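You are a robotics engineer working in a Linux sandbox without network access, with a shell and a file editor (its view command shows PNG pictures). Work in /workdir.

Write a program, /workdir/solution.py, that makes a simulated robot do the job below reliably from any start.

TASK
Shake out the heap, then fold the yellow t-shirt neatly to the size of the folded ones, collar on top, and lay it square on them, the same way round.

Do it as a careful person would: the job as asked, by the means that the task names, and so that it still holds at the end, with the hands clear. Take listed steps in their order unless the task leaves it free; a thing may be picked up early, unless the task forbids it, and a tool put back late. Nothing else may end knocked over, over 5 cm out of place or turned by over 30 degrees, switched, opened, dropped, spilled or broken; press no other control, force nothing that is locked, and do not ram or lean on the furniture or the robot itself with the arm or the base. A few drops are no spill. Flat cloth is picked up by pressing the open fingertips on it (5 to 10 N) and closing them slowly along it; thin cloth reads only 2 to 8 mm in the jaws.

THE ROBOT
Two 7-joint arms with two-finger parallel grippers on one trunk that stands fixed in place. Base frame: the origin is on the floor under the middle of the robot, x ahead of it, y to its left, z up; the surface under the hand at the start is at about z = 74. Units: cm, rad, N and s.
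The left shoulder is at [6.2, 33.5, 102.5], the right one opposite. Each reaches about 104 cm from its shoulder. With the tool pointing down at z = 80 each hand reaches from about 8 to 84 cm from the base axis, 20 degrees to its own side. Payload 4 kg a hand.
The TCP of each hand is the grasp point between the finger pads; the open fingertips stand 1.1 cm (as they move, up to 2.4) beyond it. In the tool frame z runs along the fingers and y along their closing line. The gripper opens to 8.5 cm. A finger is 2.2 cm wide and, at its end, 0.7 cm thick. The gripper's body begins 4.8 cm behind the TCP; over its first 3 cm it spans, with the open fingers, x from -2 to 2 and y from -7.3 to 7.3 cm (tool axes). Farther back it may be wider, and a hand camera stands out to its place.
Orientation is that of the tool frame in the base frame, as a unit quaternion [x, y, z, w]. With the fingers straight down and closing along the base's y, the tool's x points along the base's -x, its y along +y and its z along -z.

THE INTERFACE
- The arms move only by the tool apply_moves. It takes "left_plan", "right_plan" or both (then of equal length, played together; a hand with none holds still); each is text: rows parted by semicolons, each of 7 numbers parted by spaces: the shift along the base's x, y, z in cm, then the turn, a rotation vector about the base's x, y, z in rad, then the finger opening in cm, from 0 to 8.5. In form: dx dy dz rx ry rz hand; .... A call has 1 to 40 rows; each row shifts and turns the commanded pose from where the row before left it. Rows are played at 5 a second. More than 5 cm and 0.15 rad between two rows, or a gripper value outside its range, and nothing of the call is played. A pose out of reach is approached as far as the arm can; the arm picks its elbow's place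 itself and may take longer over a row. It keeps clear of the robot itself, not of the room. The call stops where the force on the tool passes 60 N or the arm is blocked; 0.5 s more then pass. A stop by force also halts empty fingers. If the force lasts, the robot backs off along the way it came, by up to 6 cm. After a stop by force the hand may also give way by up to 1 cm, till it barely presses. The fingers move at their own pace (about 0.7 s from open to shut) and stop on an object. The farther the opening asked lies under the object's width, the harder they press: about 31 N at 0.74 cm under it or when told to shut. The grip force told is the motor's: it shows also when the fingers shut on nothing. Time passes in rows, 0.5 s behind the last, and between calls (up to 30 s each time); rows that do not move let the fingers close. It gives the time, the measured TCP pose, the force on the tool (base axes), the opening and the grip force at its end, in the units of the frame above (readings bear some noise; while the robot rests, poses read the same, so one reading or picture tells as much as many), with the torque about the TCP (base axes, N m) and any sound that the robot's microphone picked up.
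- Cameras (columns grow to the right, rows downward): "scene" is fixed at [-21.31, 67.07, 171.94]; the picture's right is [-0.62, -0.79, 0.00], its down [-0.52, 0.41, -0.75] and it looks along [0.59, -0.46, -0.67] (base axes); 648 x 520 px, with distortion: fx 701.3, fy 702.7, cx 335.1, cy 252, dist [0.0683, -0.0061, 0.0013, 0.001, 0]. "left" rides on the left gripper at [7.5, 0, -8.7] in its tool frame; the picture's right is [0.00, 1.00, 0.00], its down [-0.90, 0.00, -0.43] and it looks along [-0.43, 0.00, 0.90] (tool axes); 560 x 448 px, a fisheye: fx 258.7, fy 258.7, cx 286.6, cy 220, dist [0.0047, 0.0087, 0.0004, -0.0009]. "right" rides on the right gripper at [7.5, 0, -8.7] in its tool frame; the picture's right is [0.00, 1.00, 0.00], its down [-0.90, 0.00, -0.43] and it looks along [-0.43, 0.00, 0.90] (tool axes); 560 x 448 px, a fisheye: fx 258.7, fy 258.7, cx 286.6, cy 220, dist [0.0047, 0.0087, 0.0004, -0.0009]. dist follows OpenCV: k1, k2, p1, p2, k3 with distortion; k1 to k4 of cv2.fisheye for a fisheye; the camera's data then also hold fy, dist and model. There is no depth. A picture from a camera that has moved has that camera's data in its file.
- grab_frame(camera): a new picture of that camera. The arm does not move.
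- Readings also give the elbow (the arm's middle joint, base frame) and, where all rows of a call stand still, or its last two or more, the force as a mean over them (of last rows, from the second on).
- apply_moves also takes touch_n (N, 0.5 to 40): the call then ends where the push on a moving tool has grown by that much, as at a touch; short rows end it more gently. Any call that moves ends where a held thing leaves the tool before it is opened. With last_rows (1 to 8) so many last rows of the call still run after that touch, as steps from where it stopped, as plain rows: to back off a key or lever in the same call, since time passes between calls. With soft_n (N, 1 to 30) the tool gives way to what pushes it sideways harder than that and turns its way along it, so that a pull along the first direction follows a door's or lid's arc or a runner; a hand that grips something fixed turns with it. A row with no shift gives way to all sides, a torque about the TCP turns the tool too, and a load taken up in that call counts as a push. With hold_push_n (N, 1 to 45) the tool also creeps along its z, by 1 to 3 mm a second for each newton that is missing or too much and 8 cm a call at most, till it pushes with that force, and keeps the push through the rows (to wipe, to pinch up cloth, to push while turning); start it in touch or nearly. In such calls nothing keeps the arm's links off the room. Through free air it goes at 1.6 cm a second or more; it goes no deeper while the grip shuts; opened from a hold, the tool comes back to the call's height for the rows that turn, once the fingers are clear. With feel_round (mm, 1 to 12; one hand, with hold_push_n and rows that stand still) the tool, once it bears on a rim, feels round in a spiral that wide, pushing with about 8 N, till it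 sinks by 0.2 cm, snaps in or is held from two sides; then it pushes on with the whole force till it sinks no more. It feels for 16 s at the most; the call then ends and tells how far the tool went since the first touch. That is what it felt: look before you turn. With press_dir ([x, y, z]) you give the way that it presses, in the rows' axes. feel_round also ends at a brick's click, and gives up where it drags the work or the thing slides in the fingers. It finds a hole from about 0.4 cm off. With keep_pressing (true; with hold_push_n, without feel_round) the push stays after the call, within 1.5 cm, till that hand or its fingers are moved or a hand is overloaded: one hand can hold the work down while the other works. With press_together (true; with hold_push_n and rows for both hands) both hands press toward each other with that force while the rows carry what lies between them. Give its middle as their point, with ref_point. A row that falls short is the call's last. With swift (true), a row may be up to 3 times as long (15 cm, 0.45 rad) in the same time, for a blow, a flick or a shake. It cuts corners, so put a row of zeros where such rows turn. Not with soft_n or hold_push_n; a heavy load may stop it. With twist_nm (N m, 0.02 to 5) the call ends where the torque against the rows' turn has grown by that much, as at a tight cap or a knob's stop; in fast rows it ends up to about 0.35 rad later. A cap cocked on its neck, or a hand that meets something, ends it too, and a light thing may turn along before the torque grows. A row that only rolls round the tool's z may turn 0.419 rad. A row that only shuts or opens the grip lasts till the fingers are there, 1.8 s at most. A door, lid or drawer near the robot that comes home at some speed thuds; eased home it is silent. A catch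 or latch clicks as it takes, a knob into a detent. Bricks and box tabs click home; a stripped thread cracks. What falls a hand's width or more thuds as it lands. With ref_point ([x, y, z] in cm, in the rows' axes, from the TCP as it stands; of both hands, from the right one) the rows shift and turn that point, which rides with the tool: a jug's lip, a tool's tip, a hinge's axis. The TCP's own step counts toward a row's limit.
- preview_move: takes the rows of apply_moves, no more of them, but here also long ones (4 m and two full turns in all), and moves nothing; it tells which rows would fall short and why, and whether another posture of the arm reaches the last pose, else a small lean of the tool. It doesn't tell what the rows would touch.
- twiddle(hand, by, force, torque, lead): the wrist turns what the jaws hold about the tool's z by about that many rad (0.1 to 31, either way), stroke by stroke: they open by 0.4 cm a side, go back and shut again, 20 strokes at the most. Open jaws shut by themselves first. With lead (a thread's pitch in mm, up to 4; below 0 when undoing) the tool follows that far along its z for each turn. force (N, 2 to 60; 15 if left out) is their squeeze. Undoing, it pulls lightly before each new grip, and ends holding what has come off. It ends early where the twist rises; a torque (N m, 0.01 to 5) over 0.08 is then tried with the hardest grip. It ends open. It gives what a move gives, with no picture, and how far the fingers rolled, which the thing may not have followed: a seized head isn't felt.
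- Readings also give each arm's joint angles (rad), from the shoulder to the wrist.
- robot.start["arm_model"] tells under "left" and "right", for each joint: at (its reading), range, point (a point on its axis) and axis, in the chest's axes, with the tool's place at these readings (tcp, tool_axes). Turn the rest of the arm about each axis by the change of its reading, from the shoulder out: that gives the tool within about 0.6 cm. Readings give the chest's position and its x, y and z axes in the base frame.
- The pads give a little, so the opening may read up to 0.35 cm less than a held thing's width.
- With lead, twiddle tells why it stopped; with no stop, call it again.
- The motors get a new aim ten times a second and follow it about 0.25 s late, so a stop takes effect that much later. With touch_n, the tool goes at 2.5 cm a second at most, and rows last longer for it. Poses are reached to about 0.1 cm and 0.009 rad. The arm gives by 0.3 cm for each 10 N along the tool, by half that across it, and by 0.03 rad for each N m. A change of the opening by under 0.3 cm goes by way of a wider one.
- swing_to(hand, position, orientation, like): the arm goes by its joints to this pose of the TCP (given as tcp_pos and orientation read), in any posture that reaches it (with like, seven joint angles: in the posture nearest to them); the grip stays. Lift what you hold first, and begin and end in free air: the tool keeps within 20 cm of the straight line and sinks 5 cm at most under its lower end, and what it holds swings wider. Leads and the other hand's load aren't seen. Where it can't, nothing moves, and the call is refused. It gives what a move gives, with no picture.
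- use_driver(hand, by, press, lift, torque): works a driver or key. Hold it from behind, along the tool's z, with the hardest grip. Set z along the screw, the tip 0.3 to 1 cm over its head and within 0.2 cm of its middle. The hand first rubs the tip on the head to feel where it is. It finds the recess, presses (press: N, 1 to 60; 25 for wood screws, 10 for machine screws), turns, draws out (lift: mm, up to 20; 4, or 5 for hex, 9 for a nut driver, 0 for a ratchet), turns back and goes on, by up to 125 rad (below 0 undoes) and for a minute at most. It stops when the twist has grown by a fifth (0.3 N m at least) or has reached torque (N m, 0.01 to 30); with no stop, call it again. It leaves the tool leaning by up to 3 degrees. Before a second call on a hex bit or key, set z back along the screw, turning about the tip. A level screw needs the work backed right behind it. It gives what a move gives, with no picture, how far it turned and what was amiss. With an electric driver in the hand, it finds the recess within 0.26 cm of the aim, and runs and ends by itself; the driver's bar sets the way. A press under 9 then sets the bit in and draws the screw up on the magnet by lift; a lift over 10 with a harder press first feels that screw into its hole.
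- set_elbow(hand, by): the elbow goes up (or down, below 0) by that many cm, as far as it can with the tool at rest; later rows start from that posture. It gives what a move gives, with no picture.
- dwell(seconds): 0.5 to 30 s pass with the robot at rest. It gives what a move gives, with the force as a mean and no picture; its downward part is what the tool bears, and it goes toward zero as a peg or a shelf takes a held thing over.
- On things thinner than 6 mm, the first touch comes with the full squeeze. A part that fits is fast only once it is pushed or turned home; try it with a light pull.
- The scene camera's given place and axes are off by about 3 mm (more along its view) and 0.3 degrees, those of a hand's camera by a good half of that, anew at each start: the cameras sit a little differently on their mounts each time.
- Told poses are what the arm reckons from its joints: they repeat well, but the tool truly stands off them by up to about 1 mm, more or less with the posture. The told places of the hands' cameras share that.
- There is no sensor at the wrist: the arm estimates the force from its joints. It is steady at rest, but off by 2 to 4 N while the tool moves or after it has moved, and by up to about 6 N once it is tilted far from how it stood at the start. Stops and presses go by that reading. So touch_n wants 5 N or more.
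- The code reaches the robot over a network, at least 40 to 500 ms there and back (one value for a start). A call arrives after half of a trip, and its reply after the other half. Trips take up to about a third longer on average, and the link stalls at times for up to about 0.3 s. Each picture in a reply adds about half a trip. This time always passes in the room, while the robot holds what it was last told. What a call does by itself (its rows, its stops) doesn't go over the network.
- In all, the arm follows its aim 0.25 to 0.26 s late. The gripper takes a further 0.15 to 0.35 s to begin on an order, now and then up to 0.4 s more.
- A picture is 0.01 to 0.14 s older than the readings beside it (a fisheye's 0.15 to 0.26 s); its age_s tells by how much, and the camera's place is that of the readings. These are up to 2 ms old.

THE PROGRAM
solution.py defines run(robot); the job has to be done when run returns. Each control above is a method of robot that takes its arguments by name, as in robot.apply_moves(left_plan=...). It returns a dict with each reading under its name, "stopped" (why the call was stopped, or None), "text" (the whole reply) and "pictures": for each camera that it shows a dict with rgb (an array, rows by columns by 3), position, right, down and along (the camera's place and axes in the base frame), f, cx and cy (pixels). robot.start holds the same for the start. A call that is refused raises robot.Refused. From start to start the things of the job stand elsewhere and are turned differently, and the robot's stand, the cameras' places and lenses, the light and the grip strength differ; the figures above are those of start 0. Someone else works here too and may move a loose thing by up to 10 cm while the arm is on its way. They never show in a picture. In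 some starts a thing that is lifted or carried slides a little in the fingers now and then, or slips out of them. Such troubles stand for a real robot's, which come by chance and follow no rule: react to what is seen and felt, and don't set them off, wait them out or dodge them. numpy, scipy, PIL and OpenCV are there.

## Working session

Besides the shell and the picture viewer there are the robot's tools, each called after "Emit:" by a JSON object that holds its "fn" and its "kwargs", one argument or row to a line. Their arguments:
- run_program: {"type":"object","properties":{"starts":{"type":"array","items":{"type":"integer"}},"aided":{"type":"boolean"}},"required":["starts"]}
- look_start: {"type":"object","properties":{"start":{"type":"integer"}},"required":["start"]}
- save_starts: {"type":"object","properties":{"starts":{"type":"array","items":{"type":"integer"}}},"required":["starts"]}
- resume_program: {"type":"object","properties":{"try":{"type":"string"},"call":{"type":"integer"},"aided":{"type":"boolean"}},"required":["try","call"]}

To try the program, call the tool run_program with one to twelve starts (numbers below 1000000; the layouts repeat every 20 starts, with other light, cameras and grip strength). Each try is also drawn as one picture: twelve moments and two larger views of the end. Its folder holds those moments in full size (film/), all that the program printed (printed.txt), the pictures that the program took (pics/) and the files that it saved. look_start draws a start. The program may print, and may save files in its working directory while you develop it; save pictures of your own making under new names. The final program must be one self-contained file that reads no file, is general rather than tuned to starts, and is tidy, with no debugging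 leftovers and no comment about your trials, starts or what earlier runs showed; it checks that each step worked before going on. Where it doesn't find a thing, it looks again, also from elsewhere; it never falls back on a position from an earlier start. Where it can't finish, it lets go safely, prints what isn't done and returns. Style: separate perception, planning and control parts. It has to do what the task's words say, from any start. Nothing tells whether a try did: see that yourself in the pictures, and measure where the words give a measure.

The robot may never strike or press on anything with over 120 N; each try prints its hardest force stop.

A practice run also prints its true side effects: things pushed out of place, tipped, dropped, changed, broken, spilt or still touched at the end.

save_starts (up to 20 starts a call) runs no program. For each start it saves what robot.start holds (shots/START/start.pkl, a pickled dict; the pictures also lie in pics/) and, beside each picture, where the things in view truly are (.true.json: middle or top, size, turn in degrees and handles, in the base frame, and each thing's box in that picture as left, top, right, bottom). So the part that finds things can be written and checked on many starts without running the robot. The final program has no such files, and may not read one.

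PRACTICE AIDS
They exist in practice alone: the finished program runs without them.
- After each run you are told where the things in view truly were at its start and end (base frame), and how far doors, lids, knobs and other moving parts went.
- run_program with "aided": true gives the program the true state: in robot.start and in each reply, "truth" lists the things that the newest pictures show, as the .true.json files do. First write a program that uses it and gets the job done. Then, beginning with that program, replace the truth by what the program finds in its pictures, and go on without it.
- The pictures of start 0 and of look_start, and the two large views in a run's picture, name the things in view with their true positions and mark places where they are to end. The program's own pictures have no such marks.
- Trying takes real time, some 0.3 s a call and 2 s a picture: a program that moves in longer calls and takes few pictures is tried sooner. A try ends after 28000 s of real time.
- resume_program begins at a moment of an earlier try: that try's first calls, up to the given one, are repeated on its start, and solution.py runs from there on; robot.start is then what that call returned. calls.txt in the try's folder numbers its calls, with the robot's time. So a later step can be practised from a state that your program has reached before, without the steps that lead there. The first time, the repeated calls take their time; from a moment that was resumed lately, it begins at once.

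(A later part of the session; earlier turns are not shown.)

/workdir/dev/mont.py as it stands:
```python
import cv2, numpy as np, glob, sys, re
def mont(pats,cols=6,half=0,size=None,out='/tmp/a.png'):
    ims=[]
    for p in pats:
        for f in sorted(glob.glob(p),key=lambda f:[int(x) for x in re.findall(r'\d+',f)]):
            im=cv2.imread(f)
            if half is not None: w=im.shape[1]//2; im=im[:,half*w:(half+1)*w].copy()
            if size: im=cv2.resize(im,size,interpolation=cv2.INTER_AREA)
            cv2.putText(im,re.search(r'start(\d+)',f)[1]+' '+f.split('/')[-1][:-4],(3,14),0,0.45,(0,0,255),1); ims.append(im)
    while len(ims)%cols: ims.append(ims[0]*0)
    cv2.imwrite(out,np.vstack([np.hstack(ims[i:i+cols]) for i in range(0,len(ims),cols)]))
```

Emit:
{"fn": "run_program", "kwargs": {
  "starts": [0,2,3,5,10,14,17,20,22,23,25,30],
  "aided": true
}}

```text
start 0: the program ran to its end; ended at 142 s after 54 calls; force stops 0; side effects: none; picture: runs/005_start0/film.png
truly, at the start (base frame, cm): yellow t-shirt middle [45.1, 14.6, 77.4], its own corners (two of the hem, then the upper outer ends) [[54.8, 17.8, 74.3], [45.6, 18.1, 74.1], [38.3, 21.8, 74.4], [48.6, 5.1, 74.1]], the middle of its top edge [35.7, 10.6, 75.1], 23% lying open; folded pink t-shirt middle [41.0, -26.6, 77.0], turned -110.0 degrees; folded blue t-shirt middle [41.3, -26.3, 75.0], turned -113.0 degrees
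truly, at the end (base frame, cm): yellow t-shirt middle [48.4, 34.8, 75.6], its own corners (two of the hem, then the upper outer ends) [[58.3, 28.7, 74.2], [55.0, 38.6, 75.9], [27.2, 36.7, 75.3], [46.9, 26.3, 74.1]], the middle of its top edge [48.4, 43.4, 74.2], 36% lying open; folded pink t-shirt middle [41.0, -26.6, 77.0], turned -110.0 degrees; folded blue t-shirt middle [41.3, -26.3, 75.0], turned -113.0 degrees

start 2: the program ran to its end; ended at 114 s after 54 calls; force stops 3, the hardest at 66 N; side effects: none; picture: runs/005_start2/film.png
truly, at the start (base frame, cm): yellow t-shirt middle [45.2, 14.6, 77.4], its own corners (two of the hem, then the upper outer ends) [[54.8, 17.7, 74.3], [45.6, 18.1, 74.1], [38.3, 21.8, 74.4], [48.6, 5.1, 74.1]], the middle of its top edge [35.7, 10.6, 75.1], 23% lying open; folded pink t-shirt middle [45.8, -26.7, 77.0], turned -59.0 degrees; folded blue t-shirt middle [45.8, -26.0, 75.0], turned -62.0 degrees
truly, at the end (base frame, cm): yellow t-shirt middle [51.9, -23.5, 77.4], its own corners (two of the hem, then the upper outer ends) [[36.8, -20.0, 75.3], [39.7, -30.8, 78.3], [64.8, -26.4, 74.1], [51.7, -17.7, 79.7]], the middle of its top edge [62.8, -18.5, 76.2], 52% lying open; folded pink t-shirt middle [45.8, -26.7, 77.0], turned -59.0 degrees

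start 3: the program ran to its end; ended at 143 s after 54 calls; force stops 0; side effects: none; picture: runs/005_start3/film.png
truly, at the start (base frame, cm): yellow t-shirt middle [45.2, 14.6, 77.4], its own corners (two of the hem, then the upper outer ends) [[54.8, 17.7, 74.3], [45.6, 18.1, 74.1], [38.3, 21.8, 74.4], [48.6, 5.1, 74.1]], the middle of its top edge [35.7, 10.6, 75.1], 23% lying open; folded pink t-shirt middle [43.3, -26.1, 77.0], turned -69.0 degrees; folded blue t-shirt middle [43.6, -25.0, 75.0], turned -71.0 degrees
truly, at the end (base frame, cm): yellow t-shirt middle [34.2, -16.5, 77.1], its own corners (two of the hem, then the upper outer ends) [[41.9, -26.8, 78.4], [35.6, -18.7, 74.8], [32.1, -12.9, 77.0], [33.9, -11.4, 75.3]], the middle of its top edge [37.1, -3.5, 74.2], 27% lying open; folded pink t-shirt middle [43.3, -26.1, 77.0], turned -69.0 degrees; folded blue t-shirt middle [43.6, -25.0, 75.0], turned -71.0 degrees

start 5: the program crashed; ended at 57 s after 20 calls; force stops 0; side effects: none; picture: runs/005_start5/film.png
truly, at the start (base frame, cm): yellow t-shirt middle [45.2, 14.6, 77.4], its own corners (two of the hem, then the upper outer ends) [[54.8, 17.7, 74.3], [45.6, 18.1, 74.1], [38.3, 21.8, 74.4], [48.6, 5.1, 74.1]], the middle of its top edge [35.7, 10.6, 75.1], 23% lying open; folded pink t-shirt middle [45.2, -25.6, 77.0], turned -113.0 degrees; folded blue t-shirt middle [45.5, -25.4, 75.0], turned -116.0 degrees
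truly, at the end (base frame, cm): yellow t-shirt middle [44.0, 13.3, 74.5], its own corners (two of the hem, then the upper outer ends) [[57.7, -6.5, 74.8], [30.4, -5.9, 75.0], [23.8, 22.8, 74.1], [63.6, 22.9, 74.7]], the middle of its top edge [44.0, 31.2, 74.2], 95% lying open; folded pink t-shirt middle [45.2, -25.6, 77.0], turned -113.0 degrees; folded blue t-shirt middle [45.5, -25.4, 75.0], turned -116.0 degrees
Traceback (most recent call last):
  File "solution.py", line 42, in run
    S=Lc[(sg*Lc[:,0]>13)&(Lc[:,1]<24)]; far=S[np.argmax((S-[sg*13,10])@unit([sg,.35]))]; sl=S[np.linalg.norm(S-far,axis=1)<3.5].mean(0)
                                              ~~~~~~~~~^^^^^^^^^^^^^^^^^^^^^^^^^^^^^^^
ValueError: attempt to get argmax of an empty sequence

start 10: the program ran to its end; ended at 118 s after 54 calls; force stops 0; side effects: none; picture: runs/005_start10/film.png
truly, at the start (base frame, cm): yellow t-shirt middle [45.2, 14.6, 77.4], its own corners (two of the hem, then the upper outer ends) [[54.8, 17.7, 74.3], [45.6, 18.1, 74.1], [38.3, 21.8, 74.4], [48.6, 5.1, 74.1]], the middle of its top edge [35.7, 10.6, 75.1], 23% lying open; folded pink t-shirt middle [43.9, -23.6, 77.0], turned -53.0 degrees; folded blue t-shirt middle [43.8, -23.4, 75.0], turned -55.0 degrees
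truly, at the end (base frame, cm): yellow t-shirt middle [44.7, -20.6, 78.4], its own corners (two of the hem, then the upper outer ends) [[43.5, -11.8, 74.7], [54.2, -24.0, 78.7], [54.0, -30.5, 74.1], [46.9, -17.8, 78.6]], the middle of its top edge [50.7, -13.0, 76.6], 37% lying open; folded pink t-shirt middle [43.9, -23.6, 77.0], turned -53.0 degrees; folded blue t-shirt middle [43.8, -23.4, 75.0], turned -55.0 degrees

start 14: the program ran to its end; ended at 125 s after 54 calls; force stops 0; side effects: none; picture: runs/005_start14/film.png
truly, at the start (base frame, cm): yellow t-shirt middle [45.2, 14.6, 77.4], its own corners (two of the hem, then the upper outer ends) [[54.8, 17.7, 74.3], [45.6, 18.1, 74.1], [38.3, 21.8, 74.4], [48.6, 5.1, 74.1]], the middle of its top edge [35.7, 10.6, 75.1], 23% lying open; folded pink t-shirt middle [46.4, -27.8, 77.0], turned -67.0 degrees; folded blue t-shirt middle [46.6, -26.7, 75.0], turned -70.0 degrees
truly, at the end (base frame, cm): yellow t-shirt middle [46.9, 4.6, 77.1], its own corners (two of the hem, then the upper outer ends) [[48.5, 3.9, 74.1], [36.9, 4.6, 74.4], [52.7, 2.4, 74.1], [43.2, 2.1, 74.6]], the middle of its top edge [42.4, 1.9, 74.2], 19% lying open; folded pink t-shirt middle [46.4, -27.8, 77.0], turned -67.0 degrees; folded blue t-shirt middle [46.6, -26.7, 75.0], turned -70.0 degrees

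start 17: the program crashed; ended at 66 s after 26 calls; force stops 0; side effects: none; picture: runs/005_start17/film.png
truly, at the start (base frame, cm): yellow t-shirt middle [45.1, 14.6, 77.4], its own corners (two of the hem, then the upper outer ends) [[54.8, 17.8, 74.3], [45.6, 18.1, 74.1], [38.3, 21.8, 74.4], [48.6, 5.1, 74.1]], the middle of its top edge [35.7, 10.6, 75.1], 23% lying open; folded pink t-shirt middle [46.2, -21.9, 77.0], turned -63.0 degrees; folded blue t-shirt middle [46.3, -21.1, 75.0], turned -65.0 degrees
truly, at the end (base frame, cm): yellow t-shirt middle [33.6, 16.7, 75.9], its own corners (two of the hem, then the upper outer ends) [[25.1, 19.5, 76.8], [30.2, -4.6, 75.5], [26.7, 19.8, 74.1], [43.4, 21.4, 74.7]], the middle of its top edge [33.8, 32.1, 75.0], 38% lying open
Traceback (most recent call last):
  File "solution.py", line 42, in run
    S=Lc[(sg*Lc[:,0]>13)&(Lc[:,1]<24)]; far=S[np.argmax((S-[sg*13,10])@unit([sg,.35]))]; sl=S[np.linalg.norm(S-far,axis=1)<3.5].mean(0)
                                              ~~~~~~~~~^^^^^^^^^^^^^^^^^^^^^^^^^^^^^^^
ValueError: attempt to get argmax of an empty sequence

start 20: the program ran to its end; ended at 100 s after 45 calls; force stops 0; side effects: none; picture: runs/005_start20/film.png
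truly, at the start (base frame, cm): yellow t-shirt middle [45.2, 14.6, 77.4], its own corners (two of the hem, then the upper outer ends) [[54.8, 17.7, 74.3], [45.6, 18.1, 74.1], [38.3, 21.8, 74.4], [48.6, 5.1, 74.1]], the middle of its top edge [35.7, 10.6, 75.1], 23% lying open; folded pink t-shirt middle [41.0, -26.6, 77.0], turned -110.0 degrees; folded blue t-shirt middle [41.3, -26.3, 75.0], turned -113.0 degrees
truly, at the end (base frame, cm): yellow t-shirt middle [54.5, -25.6, 77.8], its own corners (two of the hem, then the upper outer ends) [[54.6, -20.5, 74.2], [55.1, -33.2, 74.1], [46.3, -37.6, 76.3], [61.0, -17.7, 75.1]], the middle of its top edge [53.3, -22.7, 83.2], 20% lying open; folded pink t-shirt middle [41.0, -26.6, 77.0], turned -110.0 degrees; folded blue t-shirt middle [41.3, -26.3, 75.0], turned -113.0 degrees

start 22: the program crashed; ended at 66 s after 26 calls; force stops 0; side effects: none; picture: runs/005_start22/film.png
truly, at the start (base frame, cm): yellow t-shirt middle [45.2, 14.6, 77.4], its own corners (two of the hem, then the upper outer ends) [[54.8, 17.7, 74.3], [45.6, 18.1, 74.1], [38.3, 21.8, 74.4], [48.6, 5.1, 74.1]], the middle of its top edge [35.7, 10.6, 75.1], 23% lying open; folded pink t-shirt middle [45.8, -26.7, 77.0], turned -59.0 degrees; folded blue t-shirt middle [45.8, -26.0, 75.0], turned -62.0 degrees
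truly, at the end (base frame, cm): yellow t-shirt middle [43.7, 9.5, 74.6], its own corners (two of the hem, then the upper outer ends) [[58.3, -4.7, 77.0], [31.0, -3.4, 75.2], [25.4, 18.3, 74.1], [62.8, 19.4, 74.4]], the middle of its top edge [42.8, 27.0, 74.2], 82% lying open; folded pink t-shirt middle [45.8, -26.7, 77.0], turned -59.0 degrees; folded blue t-shirt middle [45.8, -26.0, 75.0], turned -62.0 degrees
Traceback (most recent call last):
  File "solution.py", line 42, in run
    S=Lc[(sg*Lc[:,0]>13)&(Lc[:,1]<24)]; far=S[np.argmax((S-[sg*13,10])@unit([sg,.35]))]; sl=S[np.linalg.norm(S-far,axis=1)<3.5].mean(0)
                                              ~~~~~~~~~^^^^^^^^^^^^^^^^^^^^^^^^^^^^^^^
ValueError: attempt to get argmax of an empty sequence

start 23: the program ran to its end; ended at 134 s after 54 calls; force stops 0; side effects: none; picture: runs/005_start23/film.png
truly, at the start (base frame, cm): yellow t-shirt middle [45.1, 14.6, 77.4], its own corners (two of the hem, then the upper outer ends) [[54.8, 17.8, 74.3], [45.6, 18.1, 74.1], [38.3, 21.8, 74.4], [48.6, 5.1, 74.1]], the middle of its top edge [35.7, 10.6, 75.1], 23% lying open; folded pink t-shirt middle [43.3, -26.1, 77.0], turned -69.0 degrees; folded blue t-shirt middle [43.6, -25.0, 75.0], turned -71.0 degrees
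truly, at the end (base frame, cm): yellow t-shirt middle [40.3, -11.9, 76.2], its own corners (two of the hem, then the upper outer ends) [[31.9, -11.8, 74.2], [43.7, -13.6, 74.1], [47.8, 0.0, 74.1], [41.9, -5.3, 75.2]], the middle of its top edge [50.5, -9.3, 76.2], 25% lying open; folded pink t-shirt middle [43.3, -26.1, 77.0], turned -69.0 degrees; folded blue t-shirt middle [43.6, -25.0, 75.0], turned -71.0 degrees

start 25: the program crashed; ended at 54 s after 20 calls; force stops 0; side effects: none; picture: runs/005_start25/film.png
truly, at the start (base frame, cm): yellow t-shirt middle [45.2, 14.6, 77.4], its own corners (two of the hem, then the upper outer ends) [[54.8, 17.7, 74.3], [45.6, 18.1, 74.1], [38.3, 21.8, 74.4], [48.6, 5.1, 74.1]], the middle of its top edge [35.7, 10.6, 75.1], 23% lying open; folded pink t-shirt middle [45.2, -25.6, 77.0], turned -113.0 degrees; folded blue t-shirt middle [45.5, -25.4, 75.0], turned -116.0 degrees
truly, at the end (base frame, cm): yellow t-shirt middle [44.1, 13.4, 74.4], its own corners (two of the hem, then the upper outer ends) [[57.4, -6.7, 74.9], [29.7, -5.6, 75.1], [23.0, 23.9, 74.8], [65.2, 22.0, 75.0]], the middle of its top edge [44.7, 31.0, 74.2], 98% lying open; folded pink t-shirt middle [45.2, -25.6, 77.0], turned -113.0 degrees; folded blue t-shirt middle [45.5, -25.4, 75.0], turned -116.0 degrees
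Traceback (most recent call last):
  File "solution.py", line 42, in run
    S=Lc[(sg*Lc[:,0]>13)&(Lc[:,1]<24)]; far=S[np.argmax((S-[sg*13,10])@unit([sg,.35]))]; sl=S[np.linalg.norm(S-far,axis=1)<3.5].mean(0)
                                              ~~~~~~~~~^^^^^^^^^^^^^^^^^^^^^^^^^^^^^^^
ValueError: attempt to get argmax of an empty sequence

start 30: the program ran to its end; ended at 139 s after 54 calls; force stops 0; side effects: none; picture: runs/005_start30/film.png
truly, at the start (base frame, cm): yellow t-shirt middle [45.1, 14.6, 77.4], its own corners (two of the hem, then the upper outer ends) [[54.8, 17.8, 74.3], [45.6, 18.1, 74.1], [38.3, 21.8, 74.4], [48.6, 5.1, 74.1]], the middle of its top edge [35.7, 10.6, 75.1], 23% lying open; folded pink t-shirt middle [43.9, -23.6, 77.0], turned -53.0 degrees; folded blue t-shirt middle [43.8, -23.3, 75.0], turned -55.0 degrees
truly, at the end (base frame, cm): yellow t-shirt middle [40.4, -18.3, 78.6], its own corners (two of the hem, then the upper outer ends) [[32.8, -30.7, 74.2], [44.8, -10.9, 76.0], [47.1, -5.5, 74.1], [46.8, -13.8, 79.4]], the middle of its top edge [45.8, -9.3, 76.3], 27% lying open; folded pink t-shirt middle [43.9, -23.6, 77.0], turned -53.0 degrees; folded blue t-shirt middle [43.8, -23.3, 75.0], turned -55.0 degrees
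```

```bash
cd /workdir; grep -h "fit" runs/005_start*/log.txt | cut -c1-120; python3 -c "
import sys; sys.path.insert(0,'dev')
from mont import *
mont(['runs/005_*/top01flat.png'],cols=6)"; cat runs/005_start25/log.txt | grep -v truth | cut -c1-170;  grep -h "TEXT\|stopped" runs/005*/log.txt | sed 's/.*TEXT//' | cut -c1-300 | sort | uniq -c | sort -rn | head -20
```

```text
[  317] fit Frame(origin=array([41.21146614, 27.78853386]), angle=52.00042306163295) 0.37253115
[  370] fit Frame(origin=array([43.84665698, 34.50762271]), angle=269.7369054897798) 0.8257703
[  422] fit Frame(origin=array([44.66137338, 27.02249333]), angle=267.60976540674443) 0.86620295
[  400] fit Frame(origin=array([23.67946283,  3.40900599]), angle=42.80214702969448) 0.39126772
[  338] fit Frame(origin=array([42.44909384, 34.84705095]), angle=272.7647407997482) 0.7813009
[  371] fit Frame(origin=array([42.05736046, 36.53379987]), angle=272.89939984256245) 0.82121855
[  431] fit Frame(origin=array([58.48902318,  1.11779294]), angle=164.79828638442785) 0.52553344
[  382] fit Frame(origin=array([43.95749289, 32.02037169]), angle=269.01584634967014) 0.9422839
[  408] fit Frame(origin=array([42.24438317, 32.22396116]), angle=267) 0.5977553
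[  507] fit Frame(origin=array([44.84941274, 28.24536384]), angle=267.81874709597173) 0.8931521
[  432] fit Frame(origin=array([43.88496526, 27.78395721]), angle=268.65737429476127) 0.8743178
[  433] fit Frame(origin=array([41.74438317, 32.22396116]), angle=267) 0.5593342
[    2] t=3.5 travel n=11 l:[45.0, 34.9, 100.1] F[0.9, -0.7, 0.5] o8.51 g0.1 r:[45.0, -5.0, 99.9] F[-0.9, 0.2, 0.4] o8.51 g0.1 
[    3] t=5.3 above n=2 l:[39.5, 21.0, 86.4] F[1.1, -0.4, -0.6] o4.03 g0.1 r:[47.8, 6.5, 86.4] F[-0.5, -0.9, 0.2] o3.99 g0.1 
[    9] t=7.0 down n=4 l:[39.5, 21.0, 75.4] F[0.7, 0.2, -0.1] o4.03 g0.1 r:[47.9, 6.5, 75.4] F[0.1, 1.9, 1.5] o3.99 g0.1 
[  125] t=19.1 close n=10 l:[39.5, 20.9, 74.1] F[0.2, -1.6, 6.8] o0.27 g26.9 r:[47.9, 6.7, 74.3] F[-0.1, 0.7, 7.4] o0.23 g9.0 
[  253] t=26.1  n=21 l:[28.2, 36.2, 75.2] F[2.0, -1.0, -0.2] o0.27 g26.7 r:[27.9, -4.2, 75.2] F[-0.7, 0.0, 0.8] o0.15 g7.1 
[  275] t=27.6 open n=3 l:[28.1, 36.2, 75.3] F[1.2, -1.1, 0.3] o3.0 g0.1 r:[28.0, -4.2, 75.3] F[-0.9, -0.4, 0.8] o3.04 g0.0 
[  284] t=29.1 up n=4 l:[28.0, 36.1, 86.3] F[0.3, -2.3, 0.8] o3.0 g0.0 r:[28.0, -4.2, 86.5] F[0.4, 1.4, 0.4] o3.04 g0.1 
[  287] t=31.5 look n=4 l:[45.9, 28.0, 116.0] F[1.0, -1.1, -0.5] o8.51 g0.1 r:[45.9, 2.0, 115.9] F[0.0, 0.6, -0.2] o8.51 g0.0 
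[  295] t=34.5 above n=6 l:[56.0, 28.6, 86.2] F[0.7, -0.2, 0.9] o3.0 g0.1 r:[55.8, 2.6, 86.2] F[-0.7, 0.5, -0.9] o2.96 g0.0 
[  297] t=36.2 down n=4 l:[55.8, 28.6, 75.2] F[0.7, -0.6, 0.5] o3.0 g0.0 r:[55.8, 2.6, 75.2] F[1.0, 0.1, 0.6] o3.0 g0.0 
[  312] t=38.9 close n=10 l:[54.4, 28.6, 74.2] F[2.8, -1.4, 5.1] o0.42 g3.4 r:[54.5, 2.7, 74.2] F[2.2, 0.1, 6.0] o0.34 g18.1 
[  355] t=44.0  n=22 l:[30.9, 35.9, 115.8] F[0.2, -1.4, 1.5] o0.19 g26.3 r:[56.8, 35.9, 115.7] F[-0.3, 0.0, 2.0] o0.3 g17.1 
[  391] t=48.0  n=13 l:[31.1, -4.5, 74.8] F[2.1, 0.6, 1.1] o0.19 g26.2 r:[56.9, -4.4, 74.8] F[-0.3, 0.2, 1.5] o0.3 g17.8 
[  397] t=49.3 open n=3 l:[31.0, -4.6, 75.0] F[1.2, 0.0, 0.5] o3.0 g0.0 r:[56.9, -4.5, 74.9] F[-0.1, -0.2, 1.4] o3.0 g0.0 
[  403] t=50.9 up n=4 l:[31.1, -6.5, 86.0] F[1.3, 0.6, 0.1] o3.0 g0.0 r:[57.0, -6.5, 85.9] F[-0.5, 0.6, 0.5] o3.0 g0.1 
[  405] t=52.7 look n=5 l:[31.7, -5.0, 87.3] F[0.9, -0.2, 0.4] o8.51 g0.3 r:[54.7, -4.8, 91.9] F[0.6, 1.5, 1.1] o8.51 g0.0 
[  405]    TEXT ['left hand out of reach, approached as far as the arm can: row 1 (row 1: the arm would meet the other arm; short by 7.5 cm and 0.0 rad)']
[  405]    MISS 46.0
[  408] fit Frame(origin=array([42.24438317, 32.22396116]), angle=267) 0.5977553
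     15  ['stops so far: 1']
     11  ['stops so far: 5, the hardest at 66 N']
      3  ['left hand out of reach, approached as far as the arm can: row 3 (row 3: joint 4 at its end (1 is at the shoulder); short by 0.0 cm and 0.0 rad)']
      1 [  844] t=125.2 above n=3 l:[50.1, 27.2, 93.0] F[0.7, -1.9, -1.4] o4.0 g0.0 r:[41.5, 19.5, 92.8] F[-2.6, 0.5, -3.7] o4.03 g0.0 stopped in row 3 (left hand): the arm was blocked (arm near the other arm); the commanded pose is now the measured one
      1 [  448] t=66.0 up n=4 l:[32.6, 2.5, 94.7] F[-2.7, -0.1, 0.4] o3.0 g0.2 r:[45.1, -2.8, 98.3] F[0.6, -3.5, -1.2] o3.0 g0.0 stopped in row 4 (right hand): the arm was blocked (hand on the other arm); the commanded pose is now the measured one
      1 [  443] t=84.5 arc n=13 l:[46.9, 17.9, 90.9] F[0.5, 1.0, 0.5] o0.0 g31.3 r:[46.6, 7.7, 88.9] F[0.3, 0.1, -2.1] o0.0 g0.4 stopped in row 5 (right hand): the force on the tool passed its limit at 60 N (the readings are from after the stop) (hand on the other arm); the commanded pose is now the measure
      1 [  438] t=80.0 down n=8 l:[46.0, 11.7, 88.9] F[-0.9, 1.5, -0.6] o3.04 g0.1 r:[48.3, 0.8, 85.9] F[1.5, -1.2, -2.2] o3.04 g0.1 stopped in row 5 (right hand): the force on the tool passed its limit at 66 N (the readings are from after the stop) (hand on the other arm); the commanded pose is now the mea
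      1 [  438] t=57.7 down n=11 l:[31.6, -4.4, 85.6] F[-1.2, 5.5, 1.7] o3.04 g0.1 r:[44.8, -10.4, 88.5] F[2.2, -2.6, -0.6] o3.0 g0.0 stopped in row 2 (right hand): the arm was blocked (hand on the other arm); the commanded pose is now the measured one
      1 [  437] t=78.4 above n=4 l:[45.6, 15.3, 96.4] F[-0.7, 1.6, 1.2] o3.04 g0.1 r:[48.5, 5.0, 94.3] F[-0.6, -1.6, -0.4] o4.03 g0.0 stopped in row 3 (right hand): the force on the tool passed its limit at 61 N (the readings are from after the stop) (hand on the other arm); the commanded pose is now the me
      1 [  432] t=76.1 look n=6 l:[44.6, 22.6, 103.5] F[-2.0, -0.7, -4.8] o8.51 g0.0 r:[46.1, 13.5, 101.0] F[-0.5, -5.7, 7.2] o8.51 g0.5 stopped in row 5 (right hand): the arm was blocked (hand on the other arm); the commanded pose is now the measured one
      1 [  358] t=45.5  n=22 l:[35.2, 30.3, 116.6] F[0.4, 0.8, -0.5] o0.16 g24.8 r:[54.0, 15.8, 116.2] F[-1.9, -1.2, -1.9] o0.0 g10.2 stopped in row 19 (right hand): the held thing left the tool; the commanded pose is now the measured one
      1 [  347] t=58.3 arc n=8 l:[54.6, 14.6, 79.8] F[0.9, 2.0, 0.9] o0.0 g27.9 r:[55.1, -2.1, 80.0] F[0.8, -1.2, 0.4] o0.0 g31.1 stopped in row 4 (left hand): the arm was blocked (hand on the other arm); the commanded pose is now the measured one
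      1  ['the left forearm leant on something, up to 4 N', 'stops so far: 1']
      1  ['stops so far: 4, the hardest at 66 N']
      1  ['right hand out of reach, approached as far as the arm can: row 7 (row 7: the arm would meet the other arm; short by 2.1 cm and 0.0 rad)']
      1  ['right hand out of reach, approached as far as the arm can: row 5 (row 5: the arm would meet the other arm; short by 2.2 cm and 0.087 rad)']
      1  ['right hand out of reach, approached as far as the arm can: row 4 (row 4: the arm would meet the other arm; short by 1.1 cm and 0.0 rad)', 'stops so far: 1']
      1  ['right hand out of reach, approached as far as the arm can: row 4 (row 4: the arm would meet the other arm; short by 1.0 cm and 0.0 rad)', 'stops so far: 1']
      1  ['right hand out of reach, approached as far as the arm can: row 4 (row 4: the arm would meet the other arm; short by 0.7 cm and 0.0 rad)']
      1  ['right hand out of reach, approached as far as the arm can: row 3 (row 3: the arm would meet the other arm; short by 8.9 cm and 0.157 rad)']
```

View /tmp/a.png

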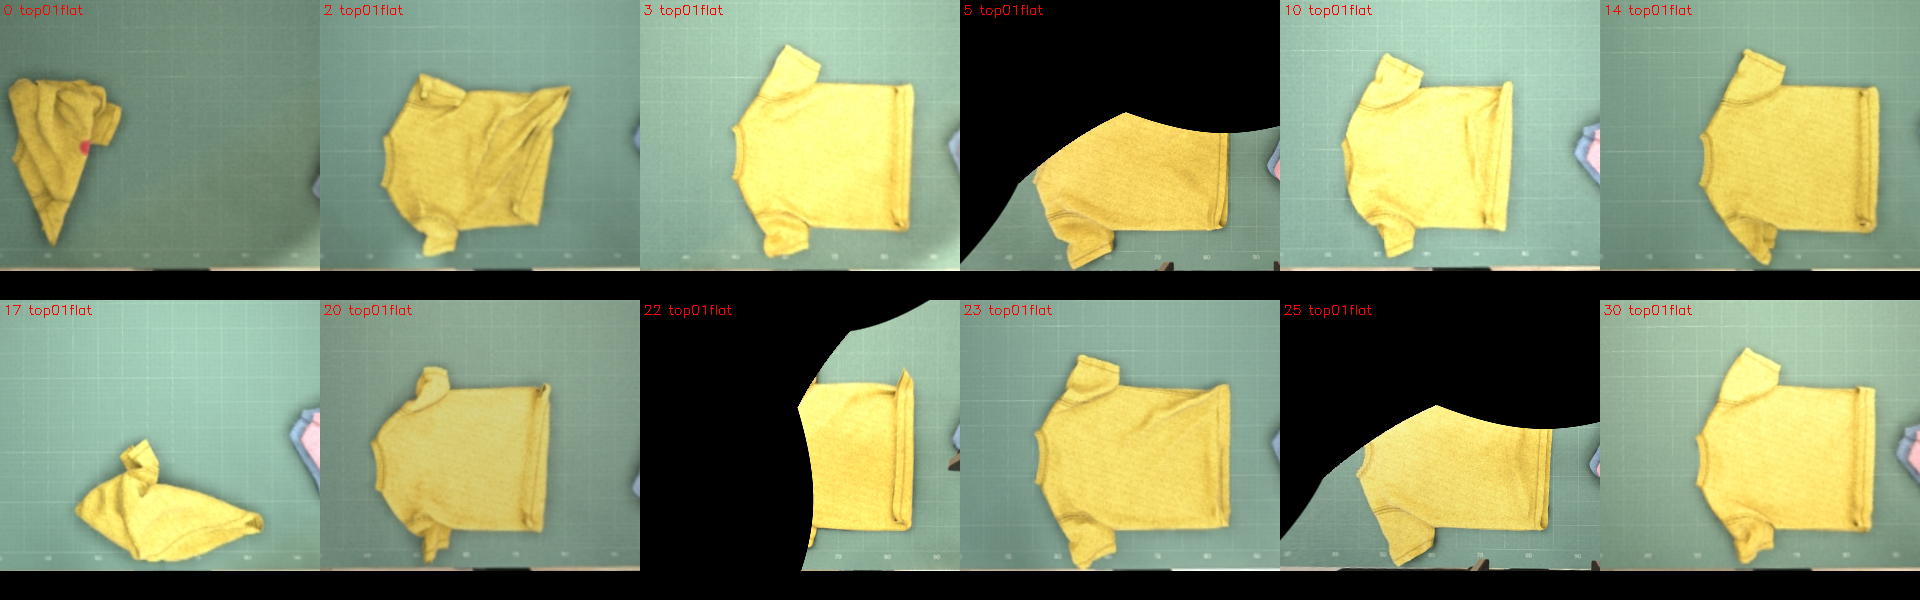

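```bash
cd /workdir; python3 -c "
import sys; sys.path.insert(0,'dev')
from mont import *
S=[2,3,10,14,23,30]
mont([f'runs/005_start{s}/top02strip.png' for s in S]+[f'runs/005_start{s}/top03*.png' for s in S],cols=6)"; cat runs/005_start30/log.txt | grep -v truth | cut -c1-170 | sed -n '16,50p'
```

```text
[  428] t=58.5 look n=6 l:[46.0, 27.9, 115.9] F[-1.1, -1.2, -0.7] o8.53 g0.1 r:[46.0, 2.0, 115.9] F[0.7, -0.1, 0.0] o8.53 g0.1 
[  432] fit Frame(origin=array([43.88496526, 27.78395721]), angle=268.65737429476127) 0.8743178
[  434] t=61.2 above n=4 l:[63.7, 17.4, 86.2] F[0.6, -1.1, -0.9] o3.04 g0.0 r:[56.5, -4.8, 86.3] F[0.3, 0.1, 0.5] o3.04 g0.0 
[  440] t=63.5 down n=4 l:[63.7, 17.5, 75.2] F[0.4, -1.2, -0.4] o3.04 g0.1 r:[56.5, -5.0, 75.2] F[0.1, -0.9, 0.2] o3.04 g0.0 
[  496] t=71.9 close n=10 l:[63.8, 17.4, 74.1] F[0.2, -0.9, 6.9] o0.32 g25.4 r:[56.7, -5.1, 74.3] F[1.4, -1.4, 7.0] o0.56 g4.0 
[  512] t=74.3 arc n=8 l:[41.6, 18.1, 74.8] F[-0.3, -1.5, 1.1] o0.32 g26.1 r:[47.8, -4.7, 74.9] F[2.6, -0.7, 6.9] o0.28 g26.2 
[  523] t=75.6 open n=3 l:[41.6, 18.1, 75.0] F[-0.1, -1.7, 0.1] o3.04 g0.0 r:[47.7, -4.8, 74.8] F[1.0, -0.6, 2.2] o2.95 g0.0 
[  536] t=77.3 up n=4 l:[40.0, 18.1, 85.9] F[0.1, -1.2, -1.1] o3.04 g0.0 r:[46.2, -4.7, 85.8] F[0.8, -1.1, 0.8] o2.95 g0.1 
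[  540] t=78.7 above n=2 l:[23.9, 18.0, 86.2] F[0.0, -1.6, -0.2] o3.04 g0.1 r:[29.9, -4.3, 86.2] F[1.0, 0.6, 0.0] o2.95 g0.1 
[  544] t=80.3 down n=4 l:[23.8, 18.2, 75.2] F[-0.5, -2.4, -0.8] o3.04 g0.1 r:[29.9, -4.3, 75.2] F[1.9, 0.4, 0.8] o2.95 g0.1 
[  653] t=89.4 close n=10 l:[23.9, 18.1, 74.1] F[-1.1, -2.9, 6.8] o0.41 g25.2 r:[29.9, -4.4, 74.2] F[0.4, -1.9, 6.2] o0.64 g3.5 
[  680] t=92.0 arc n=8 l:[45.3, 17.7, 75.1] F[-1.4, -1.2, -0.7] o0.41 g26.2 r:[38.3, -4.4, 74.9] F[-0.5, 0.1, 4.0] o0.32 g26.1 
[  694] t=93.3 open n=3 l:[45.2, 17.7, 75.2] F[-0.4, -0.9, -2.0] o3.0 g0.1 r:[38.3, -4.4, 74.9] F[0.8, 0.3, 1.8] o3.0 g0.0 
[  707] t=95.0 up n=4 l:[46.7, 17.6, 86.2] F[-0.1, -1.4, -0.5] o3.0 g0.1 r:[39.8, -4.5, 85.9] F[1.9, -0.8, -0.6] o3.0 g0.0 
[  715] t=97.3 look n=3 l:[46.0, 27.9, 116.0] F[-0.1, -2.0, -1.8] o8.53 g0.1 r:[46.0, 2.0, 116.0] F[1.4, -0.4, 0.4] o8.53 g0.1 
[  721] strip Frame(origin=array([43.19990166,  9.78355554]), angle=np.float64(269.65737429476127)) [12.59618677 34.99877621]
[  725] t=102.3 above n=5 l:[49.8, -6.9, 86.6] F[0.2, -1.4, -1.7] o2.95 g0.1 r:[36.6, -6.9, 86.4] F[1.3, -0.4, 0.8] o2.95 g0.2 
[  735] t=104.6 down n=4 l:[49.6, -7.2, 75.4] F[-0.6, -2.9, 0.3] o2.95 g0.0 r:[36.6, -7.0, 75.6] F[0.9, 0.4, 0.7] o2.95 g0.1 
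[  755] t=107.4 close n=10 l:[49.2, -5.8, 74.2] F[0.9, -2.9, 5.7] o0.24 g25.9 r:[37.0, -5.5, 74.2] F[0.2, -1.3, 4.8] o0.24 g26.1 
[  773] t=110.8 arc n=12 l:[49.7, 24.0, 75.3] F[-0.8, -1.6, 1.6] o0.24 g25.5 r:[36.8, 23.9, 75.4] F[1.3, -0.9, 1.7] o0.24 g26.0 
[  783] t=112.9 open n=3 l:[49.7, 24.0, 75.4] F[-0.1, -0.6, 0.6] o3.0 g0.0 r:[36.8, 23.9, 75.6] F[0.9, -0.7, -0.4] o3.0 g0.1 
[  790] t=114.8 up n=4 l:[49.7, 25.5, 86.4] F[-0.5, -0.2, -0.5] o3.04 g0.0 r:[36.7, 25.3, 86.6] F[0.9, 0.0, 1.2] o3.04 g0.0 
[  792] t=116.9 look n=3 l:[46.1, 33.1, 106.0] F[1.0, -1.8, -2.5] o8.53 g0.0 r:[46.0, 6.9, 106.0] F[1.2, 0.2, -0.3] o8.53 g0.0 
[  794] bundle Frame(origin=array([42.62032272, 19.06710183]), angle=np.float64(268.65737429476127)) [14.64285382 16.97736901]
[  796] t=120.2 above n=6 l:[49.1, 12.9, 87.1] F[-0.6, -0.2, 0.0] o3.51 g0.0 r:[35.9, 13.2, 87.2] F[0.4, -0.3, 0.4] o3.49 g0.1 
[  798] t=121.7 down n=4 l:[49.1, 12.9, 76.3] F[-0.2, -1.4, 1.0] o3.56 g0.8 r:[35.9, 13.2, 76.2] F[0.1, -1.0, 0.9] o3.49 g0.4 
[  813] t=124.5 close n=10 l:[47.7, 12.5, 75.0] F[0.1, -2.1, 5.6] o0.41 g25.8 r:[37.3, 13.5, 75.2] F[-0.9, -1.5, 1.4] o0.0 g21.2 
[  829] t=127.6 lift n=12 l:[51.5, 5.6, 99.6] F[-1.9, -0.5, -2.3] o0.36 g25.9 r:[44.3, -1.7, 99.9] F[-0.7, 0.8, 0.3] o0.0 g21.4 
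[  851] t=132.3 lay n=18 l:[36.2, -23.0, 79.6] F[0.6, 0.9, 2.6] o0.36 g25.8 r:[42.3, -31.2, 79.3] F[1.1, -1.8, 0.4] o0.0 g21.0 
[  860] t=133.7 open n=3 l:[36.1, -22.9, 79.5] F[0.2, -0.2, -0.7] o2.95 g0.1 r:[42.4, -31.2, 79.4] F[0.5, -1.6, -0.9] o3.0 g0.1 
[  871] t=135.6 up n=4 l:[34.9, -23.8, 90.5] F[0.0, -1.2, -1.7] o2.95 g0.0 r:[41.1, -32.2, 90.5] F[1.4, -0.8, 0.1] o3.0 g0.1 
[  877] t=138.1 look n=3 l:[44.9, -10.6, 108.0] F[-0.9, -1.1, -0.5] o8.53 g0.0 r:[44.9, -36.5, 107.9] F[0.8, 0.2, -0.3] o8.53 g0.0 
```

View /tmp/a.png

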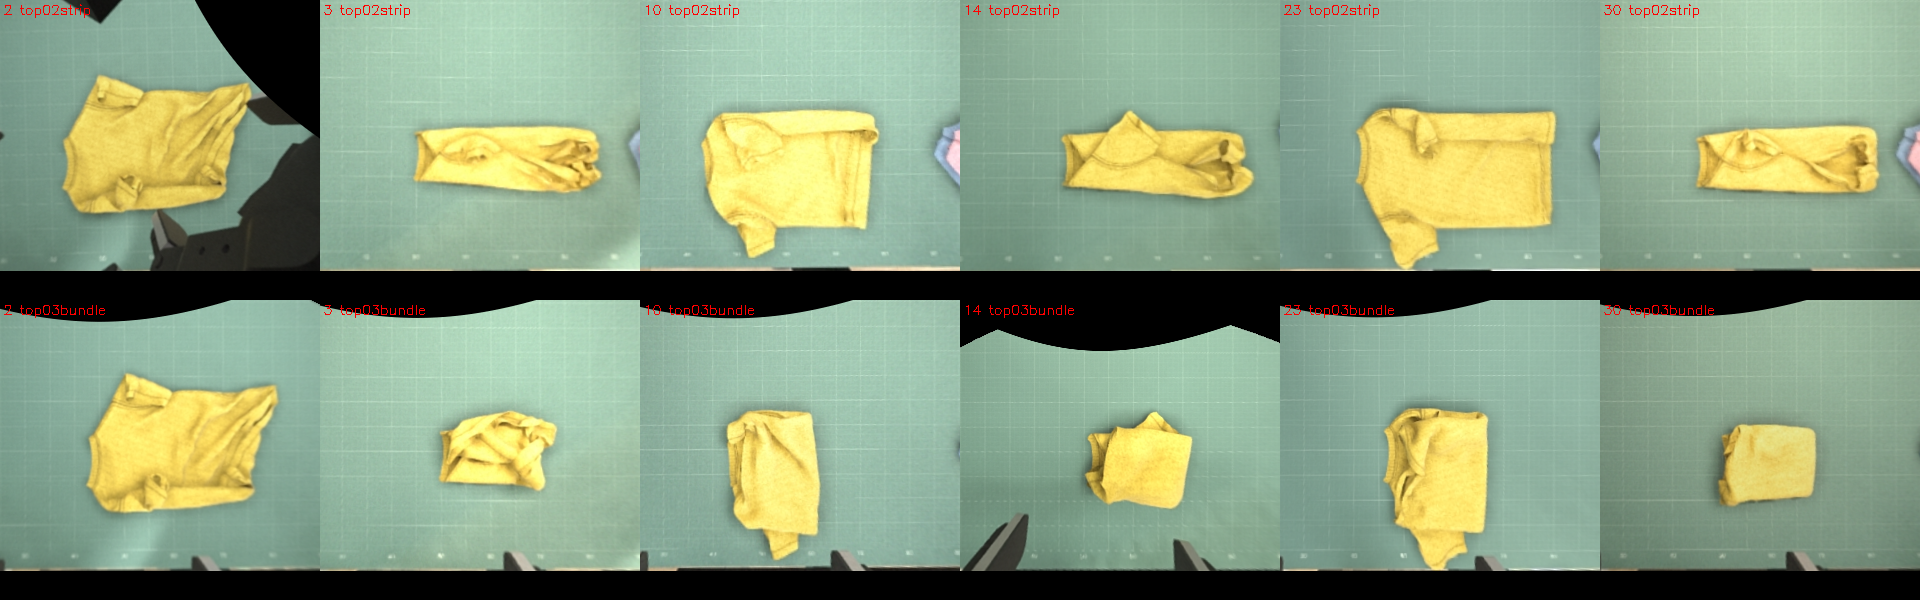

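```bash
cd /workdir; for s in 10 23; do cat runs/005_start$s/log.txt | grep -v truth | cut -c1-170 | sed -n '16,30p'; done; echo; grep -h "close" runs/005_start{0,17,5,22,25,3,14,20}/log.txt | cut -c1-150 | head -24
```

```text
[  360] t=44.9 open n=3 l:[31.3, 6.0, 84.4] F[-1.0, 0.5, 0.4] o3.03 g0.0 r:[56.7, 4.0, 82.0] F[-4.3, 2.6, -1.1] o3.03 g0.0 
[  364] t=45.9 up n=4 l:[31.3, 5.3, 84.6] F[-2.1, 0.8, -0.6] o3.03 g0.1 r:[56.7, 2.0, 82.7] F[-2.4, 2.3, -1.9] o3.03 g0.0 
[  364]    TEXT ['left hand out of reach, approached as far as the arm can: row 1 (row 1: the arm would meet the other arm; short by 1.3 cm and 0.0 rad)']
[  364]    MISS 10.9
[  367] t=48.7 look n=4 l:[46.0, 28.0, 116.0] F[-1.2, 0.7, -0.3] o8.47 g0.1 r:[46.1, 2.1, 115.9] F[-2.9, -0.8, -1.4] o8.51 g0.0 
[  370] fit Frame(origin=array([43.84665698, 34.50762271]), angle=269.7369054897798) 0.8257703
[  373] t=52.0 above n=6 l:[63.4, 25.1, 86.2] F[-0.8, 0.8, 0.6] o3.03 g0.1 r:[58.0, 3.1, 86.2] F[-1.1, -0.7, -0.9] o2.96 g0.1 
[  381] t=54.2 down n=4 l:[63.4, 25.1, 75.3] F[-0.3, 1.1, 1.0] o3.03 g0.0 r:[58.0, 3.0, 75.3] F[-2.4, -0.1, -0.8] o2.96 g0.1 
[  397] t=57.0 close n=10 l:[61.9, 25.2, 74.2] F[-0.7, -0.4, 3.0] o0.22 g24.5 r:[56.7, 3.1, 74.5] F[1.6, -0.4, 5.7] o0.33 g17.1 
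[  412] t=59.5 arc n=8 l:[42.9, 25.1, 75.1] F[-1.2, 0.5, 0.9] o0.22 g23.8 r:[48.0, 3.1, 74.8] F[0.0, -1.8, 3.2] o0.33 g16.7 
[  423] t=60.8 open n=3 l:[43.0, 25.1, 75.2] F[-0.8, 0.9, 0.9] o3.03 g0.1 r:[47.8, 3.1, 74.7] F[-2.5, 0.5, 0.7] o3.0 g0.1 
[  432] t=62.6 up n=4 l:[41.5, 25.1, 86.3] F[-0.4, -0.3, -0.3] o3.03 g0.0 r:[46.3, 3.1, 85.7] F[-2.5, 0.0, -0.8] o3.03 g0.0 
[  434] t=64.5 above n=2 l:[25.0, 23.8, 86.2] F[0.4, 1.6, 1.6] o3.03 g0.0 r:[30.2, 4.3, 86.2] F[-1.6, 0.5, 1.3] o3.0 g0.0 
[  436] t=66.9 down n=4 l:[25.0, 23.8, 79.0] F[-1.4, 0.3, -0.3] o3.03 g0.0 r:[29.9, 4.3, 78.0] F[-2.6, 0.1, -2.7] o3.03 g0.2 
[  436]    TEXT ['left hand out of reach, approached as far as the arm can: row 3 (row 3: joint 4 at its end (1 is at the shoulder); short by 1.0 cm and 0.0 rad)']
[  379] t=51.2 look n=5 l:[46.0, 28.1, 115.9] F[0.2, 0.2, -0.8] o8.53 g0.2 r:[46.0, 2.1, 115.9] F[-1.8, -1.2, -1.0] o8.53 g0.0 
[  382] fit Frame(origin=array([43.95749289, 32.02037169]), angle=269.01584634967014) 0.9422839
[  384] t=54.1 above n=6 l:[61.9, 17.3, 86.1] F[-0.1, 0.8, -0.5] o3.0 g0.1 r:[57.3, -4.9, 86.3] F[-1.0, -1.3, -1.1] o3.0 g0.2 
[  387] t=55.5 down n=4 l:[61.9, 17.3, 75.3] F[0.1, 0.2, -0.4] o3.04 g0.0 r:[57.3, -4.6, 75.2] F[-2.4, -1.4, -0.2] o3.0 g0.1 
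[  435] t=61.6 close n=10 l:[61.9, 17.3, 74.2] F[-3.9, 0.9, 9.3] o0.23 g24.9 r:[57.3, -4.5, 74.2] F[-2.2, -0.1, 6.8] o0.23 g24.6 
[  452] t=63.9 arc n=8 l:[44.0, 17.7, 74.9] F[-0.6, -0.5, 0.4] o0.21 g25.0 r:[47.8, -4.7, 74.6] F[-0.7, -2.3, 0.6] o0.23 g24.7 
[  461] t=65.2 open n=3 l:[44.0, 17.7, 75.0] F[0.2, 0.6, 0.0] o3.0 g0.0 r:[47.9, -4.7, 74.7] F[-1.1, -1.5, -0.2] o3.04 g0.1 
[  469] t=66.8 up n=4 l:[42.4, 17.8, 86.0] F[1.5, -0.8, -0.1] o3.0 g0.0 r:[46.4, -4.6, 85.8] F[0.2, -1.3, 0.3] o3.04 g0.0 
[  472] t=68.8 above n=2 l:[22.2, 23.0, 86.2] F[1.4, 0.2, -0.3] o3.0 g0.1 r:[30.6, -4.1, 86.2] F[-0.1, -0.7, -0.9] o3.04 g0.0 
[  473] t=70.3 down n=4 l:[22.3, 22.9, 82.5] F[1.1, 0.2, 0.7] o3.0 g0.1 r:[30.6, -4.1, 80.7] F[-1.3, -0.3, 0.6] o3.04 g0.1 
[  473]    TEXT ['left hand out of reach, approached as far as the arm can: row 2 (row 2: joint 4 at its end (1 is at the shoulder); short by 1.7 cm and 0.0 rad)']
[  473]    MISS 7.2
[  474] t=71.5 close n=10 l:[22.3, 22.9, 82.0] F[1.1, -0.9, 0.4] o3.0 g0.0 r:[30.5, -4.1, 79.9] F[-2.3, -1.3, 0.1] o3.04 g0.1 
[  474]    TEXT ['left hand out of reach, approached as far as the arm can: row 3 (row 3: joint 4 at its end (1 is at the shoulder); short by 0.0 cm and 0.0 rad)']
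[  482] t=74.9 arc n=10 l:[46.9, 22.5, 75.3] F[1.5, -0.7, 2.5] o0.0 g18.6 r:[37.7, -4.2, 75.0] F[0.0, -0.9, -1.3] o0.0 g20.0 

[  148] t=20.9 close n=10 l:[39.6, 20.9, 74.1] F[-0.4, -1.4, 6.8] o0.36 g9.9 r:[47.8, 6.7, 74.2] F[1.7, 0.7, 7.2] o0.0 g4.6 
[  294] t=45.5 close n=10 l:[51.8, 34.3, 90.4] F[0.0, 0.4, -0.1] o0.0 g24.3 r:[52.0, 17.4, 95.7] F[1.6, -0.4, 2.1] o0.0 g25.9 
[  333] t=74.6 close n=10 l:[33.5, 34.3, 90.7] F[0.3, 0.3, -0.1] o0.0 g23.2 r:[41.1, 25.8, 94.7] F[-1.0, -1.1, 2.6] o0.0 g24.5 
[  347] t=85.8 close n=10 l:[37.0, 32.5, 92.6] F[-21.2, 13.9, -0.3] o2.93 g0.1 r:[45.0, 24.2, 96.4] F[23.9, -15.1, -0.1] o2.69 g0.0 
[  370] t=104.3 close n=10 l:[46.5, 35.6, 99.6] F[-0.1, 1.0, -1.5] o0.0 g25.3 r:[48.2, 13.2, 105.1] F[1.0, -1.3, 1.9] o0.0 g25.2 
[  417] t=126.3 close n=10 l:[38.0, 31.8, 80.2] F[-0.6, -1.6, 0.2] o0.0 g25.0 r:[48.4, 23.7, 85.4] F[3.1, -1.3, 2.3] o0.0 g25.4 
[  134] t=15.7 close n=10 l:[39.6, 20.9, 74.1] F[-0.7, -1.9, 5.1] o0.41 g11.0 r:[47.9, 6.6, 74.4] F[1.2, 0.9, 6.9] o0.27 g12.9 
[  332] t=41.2 close n=10 l:[53.9, 26.7, 74.2] F[-0.7, 1.1, 6.5] o0.19 g24.4 r:[53.6, 1.3, 74.1] F[1.6, 0.8, 7.6] o0.16 g20.6 
[  409] t=62.7 close n=10 l:[33.3, 28.6, 85.2] F[-2.7, 10.0, 0.8] o0.0 g24.8 r:[37.5, 20.4, 91.9] F[2.8, -9.0, 1.8] o0.0 g25.7 
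[  202] t=19.5 close n=10 l:[39.6, 20.9, 74.2] F[0.5, -0.6, 7.2] o0.24 g10.7 r:[47.9, 6.7, 74.3] F[0.4, 1.9, 6.9] o0.37 g8.6 
[  334] t=39.8 close n=10 l:[54.6, 26.2, 74.2] F[-2.4, 1.3, 6.5] o0.24 g37.4 r:[54.0, 0.8, 74.1] F[-3.6, 0.9, 6.7] o0.27 g37.8 
[   55] t=11.7 close n=10 l:[39.6, 20.8, 74.1] F[1.2, -1.8, 5.9] o0.32 g20.3 r:[47.9, 6.7, 74.3] F[1.7, 0.7, 7.1] o0.23 g25.2 
[  294] t=37.6 close n=10 l:[54.3, 26.7, 74.1] F[1.0, -1.6, 7.5] o0.8 g3.5 r:[53.7, 1.6, 74.1] F[0.3, 1.3, 6.9] o0.4 g31.8 
[  441] t=60.9 close n=10 l:[31.6, -4.5, 83.8] F[0.8, 0.5, -1.4] o0.0 g23.0 r:[44.7, -10.4, 86.2] F[0.9, -0.3, 0.4] o0.0 g25.5 
[  125] t=19.1 close n=10 l:[39.5, 20.9, 74.1] F[0.2, -1.6, 6.8] o0.27 g26.9 r:[47.9, 6.7, 74.3] F[-0.1, 0.7, 7.4] o0.23 g9.0 
[  312] t=38.9 close n=10 l:[54.4, 28.6, 74.2] F[2.8, -1.4, 5.1] o0.42 g3.4 r:[54.5, 2.7, 74.2] F[2.2, 0.1, 6.0] o0.34 g18.1 
[  171] t=20.1 close n=10 l:[39.5, 20.9, 74.1] F[-0.3, -0.7, 6.4] o0.32 g27.4 r:[47.8, 6.6, 74.3] F[-1.9, -1.5, 6.6] o0.23 g20.3 
[  420] t=50.4 close n=10 l:[54.2, 27.1, 74.2] F[-1.5, -1.5, 6.9] o0.52 g6.0 r:[53.7, 1.9, 74.1] F[-3.6, -0.4, 7.1] o0.29 g41.8 
[  572] t=78.6 close n=10 l:[64.8, 16.9, 74.1] F[-1.7, 0.3, 6.9] o0.56 g4.6 r:[57.3, -5.4, 74.3] F[-1.0, -2.7, 7.0] o0.76 g5.5 
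[  732] t=95.1 close n=10 l:[25.7, 17.1, 74.1] F[-0.2, 0.2, 7.0] o0.32 g42.0 r:[30.2, -4.4, 74.2] F[-1.3, -1.3, 7.8] o0.29 g42.2 
[  809] t=111.6 close n=10 l:[49.0, -5.7, 74.3] F[1.7, -2.9, 3.5] o0.36 g5.2 r:[36.6, -4.8, 74.8] F[-2.2, -1.2, 1.8] o0.0 g31.8 
[  856] t=129.9 close n=10 l:[51.2, 23.0, 74.4] F[0.3, 0.1, 3.8] o0.16 g42.2 r:[39.6, 23.5, 75.3] F[-2.5, -0.9, 0.0] o0.0 g0.0 
[  137] t=16.4 close n=10 l:[39.6, 20.7, 74.1] F[-3.3, -1.8, 8.8] o0.35 g8.5 r:[47.9, 6.7, 74.3] F[0.1, 1.3, 7.3] o0.32 g8.2 
[  339] t=41.1 close n=10 l:[53.9, 26.5, 74.1] F[-2.1, -1.3, 7.8] o0.35 g30.5 r:[53.5, 1.4, 74.1] F[0.0, 3.5, 7.3] o0.48 g3.8 
```

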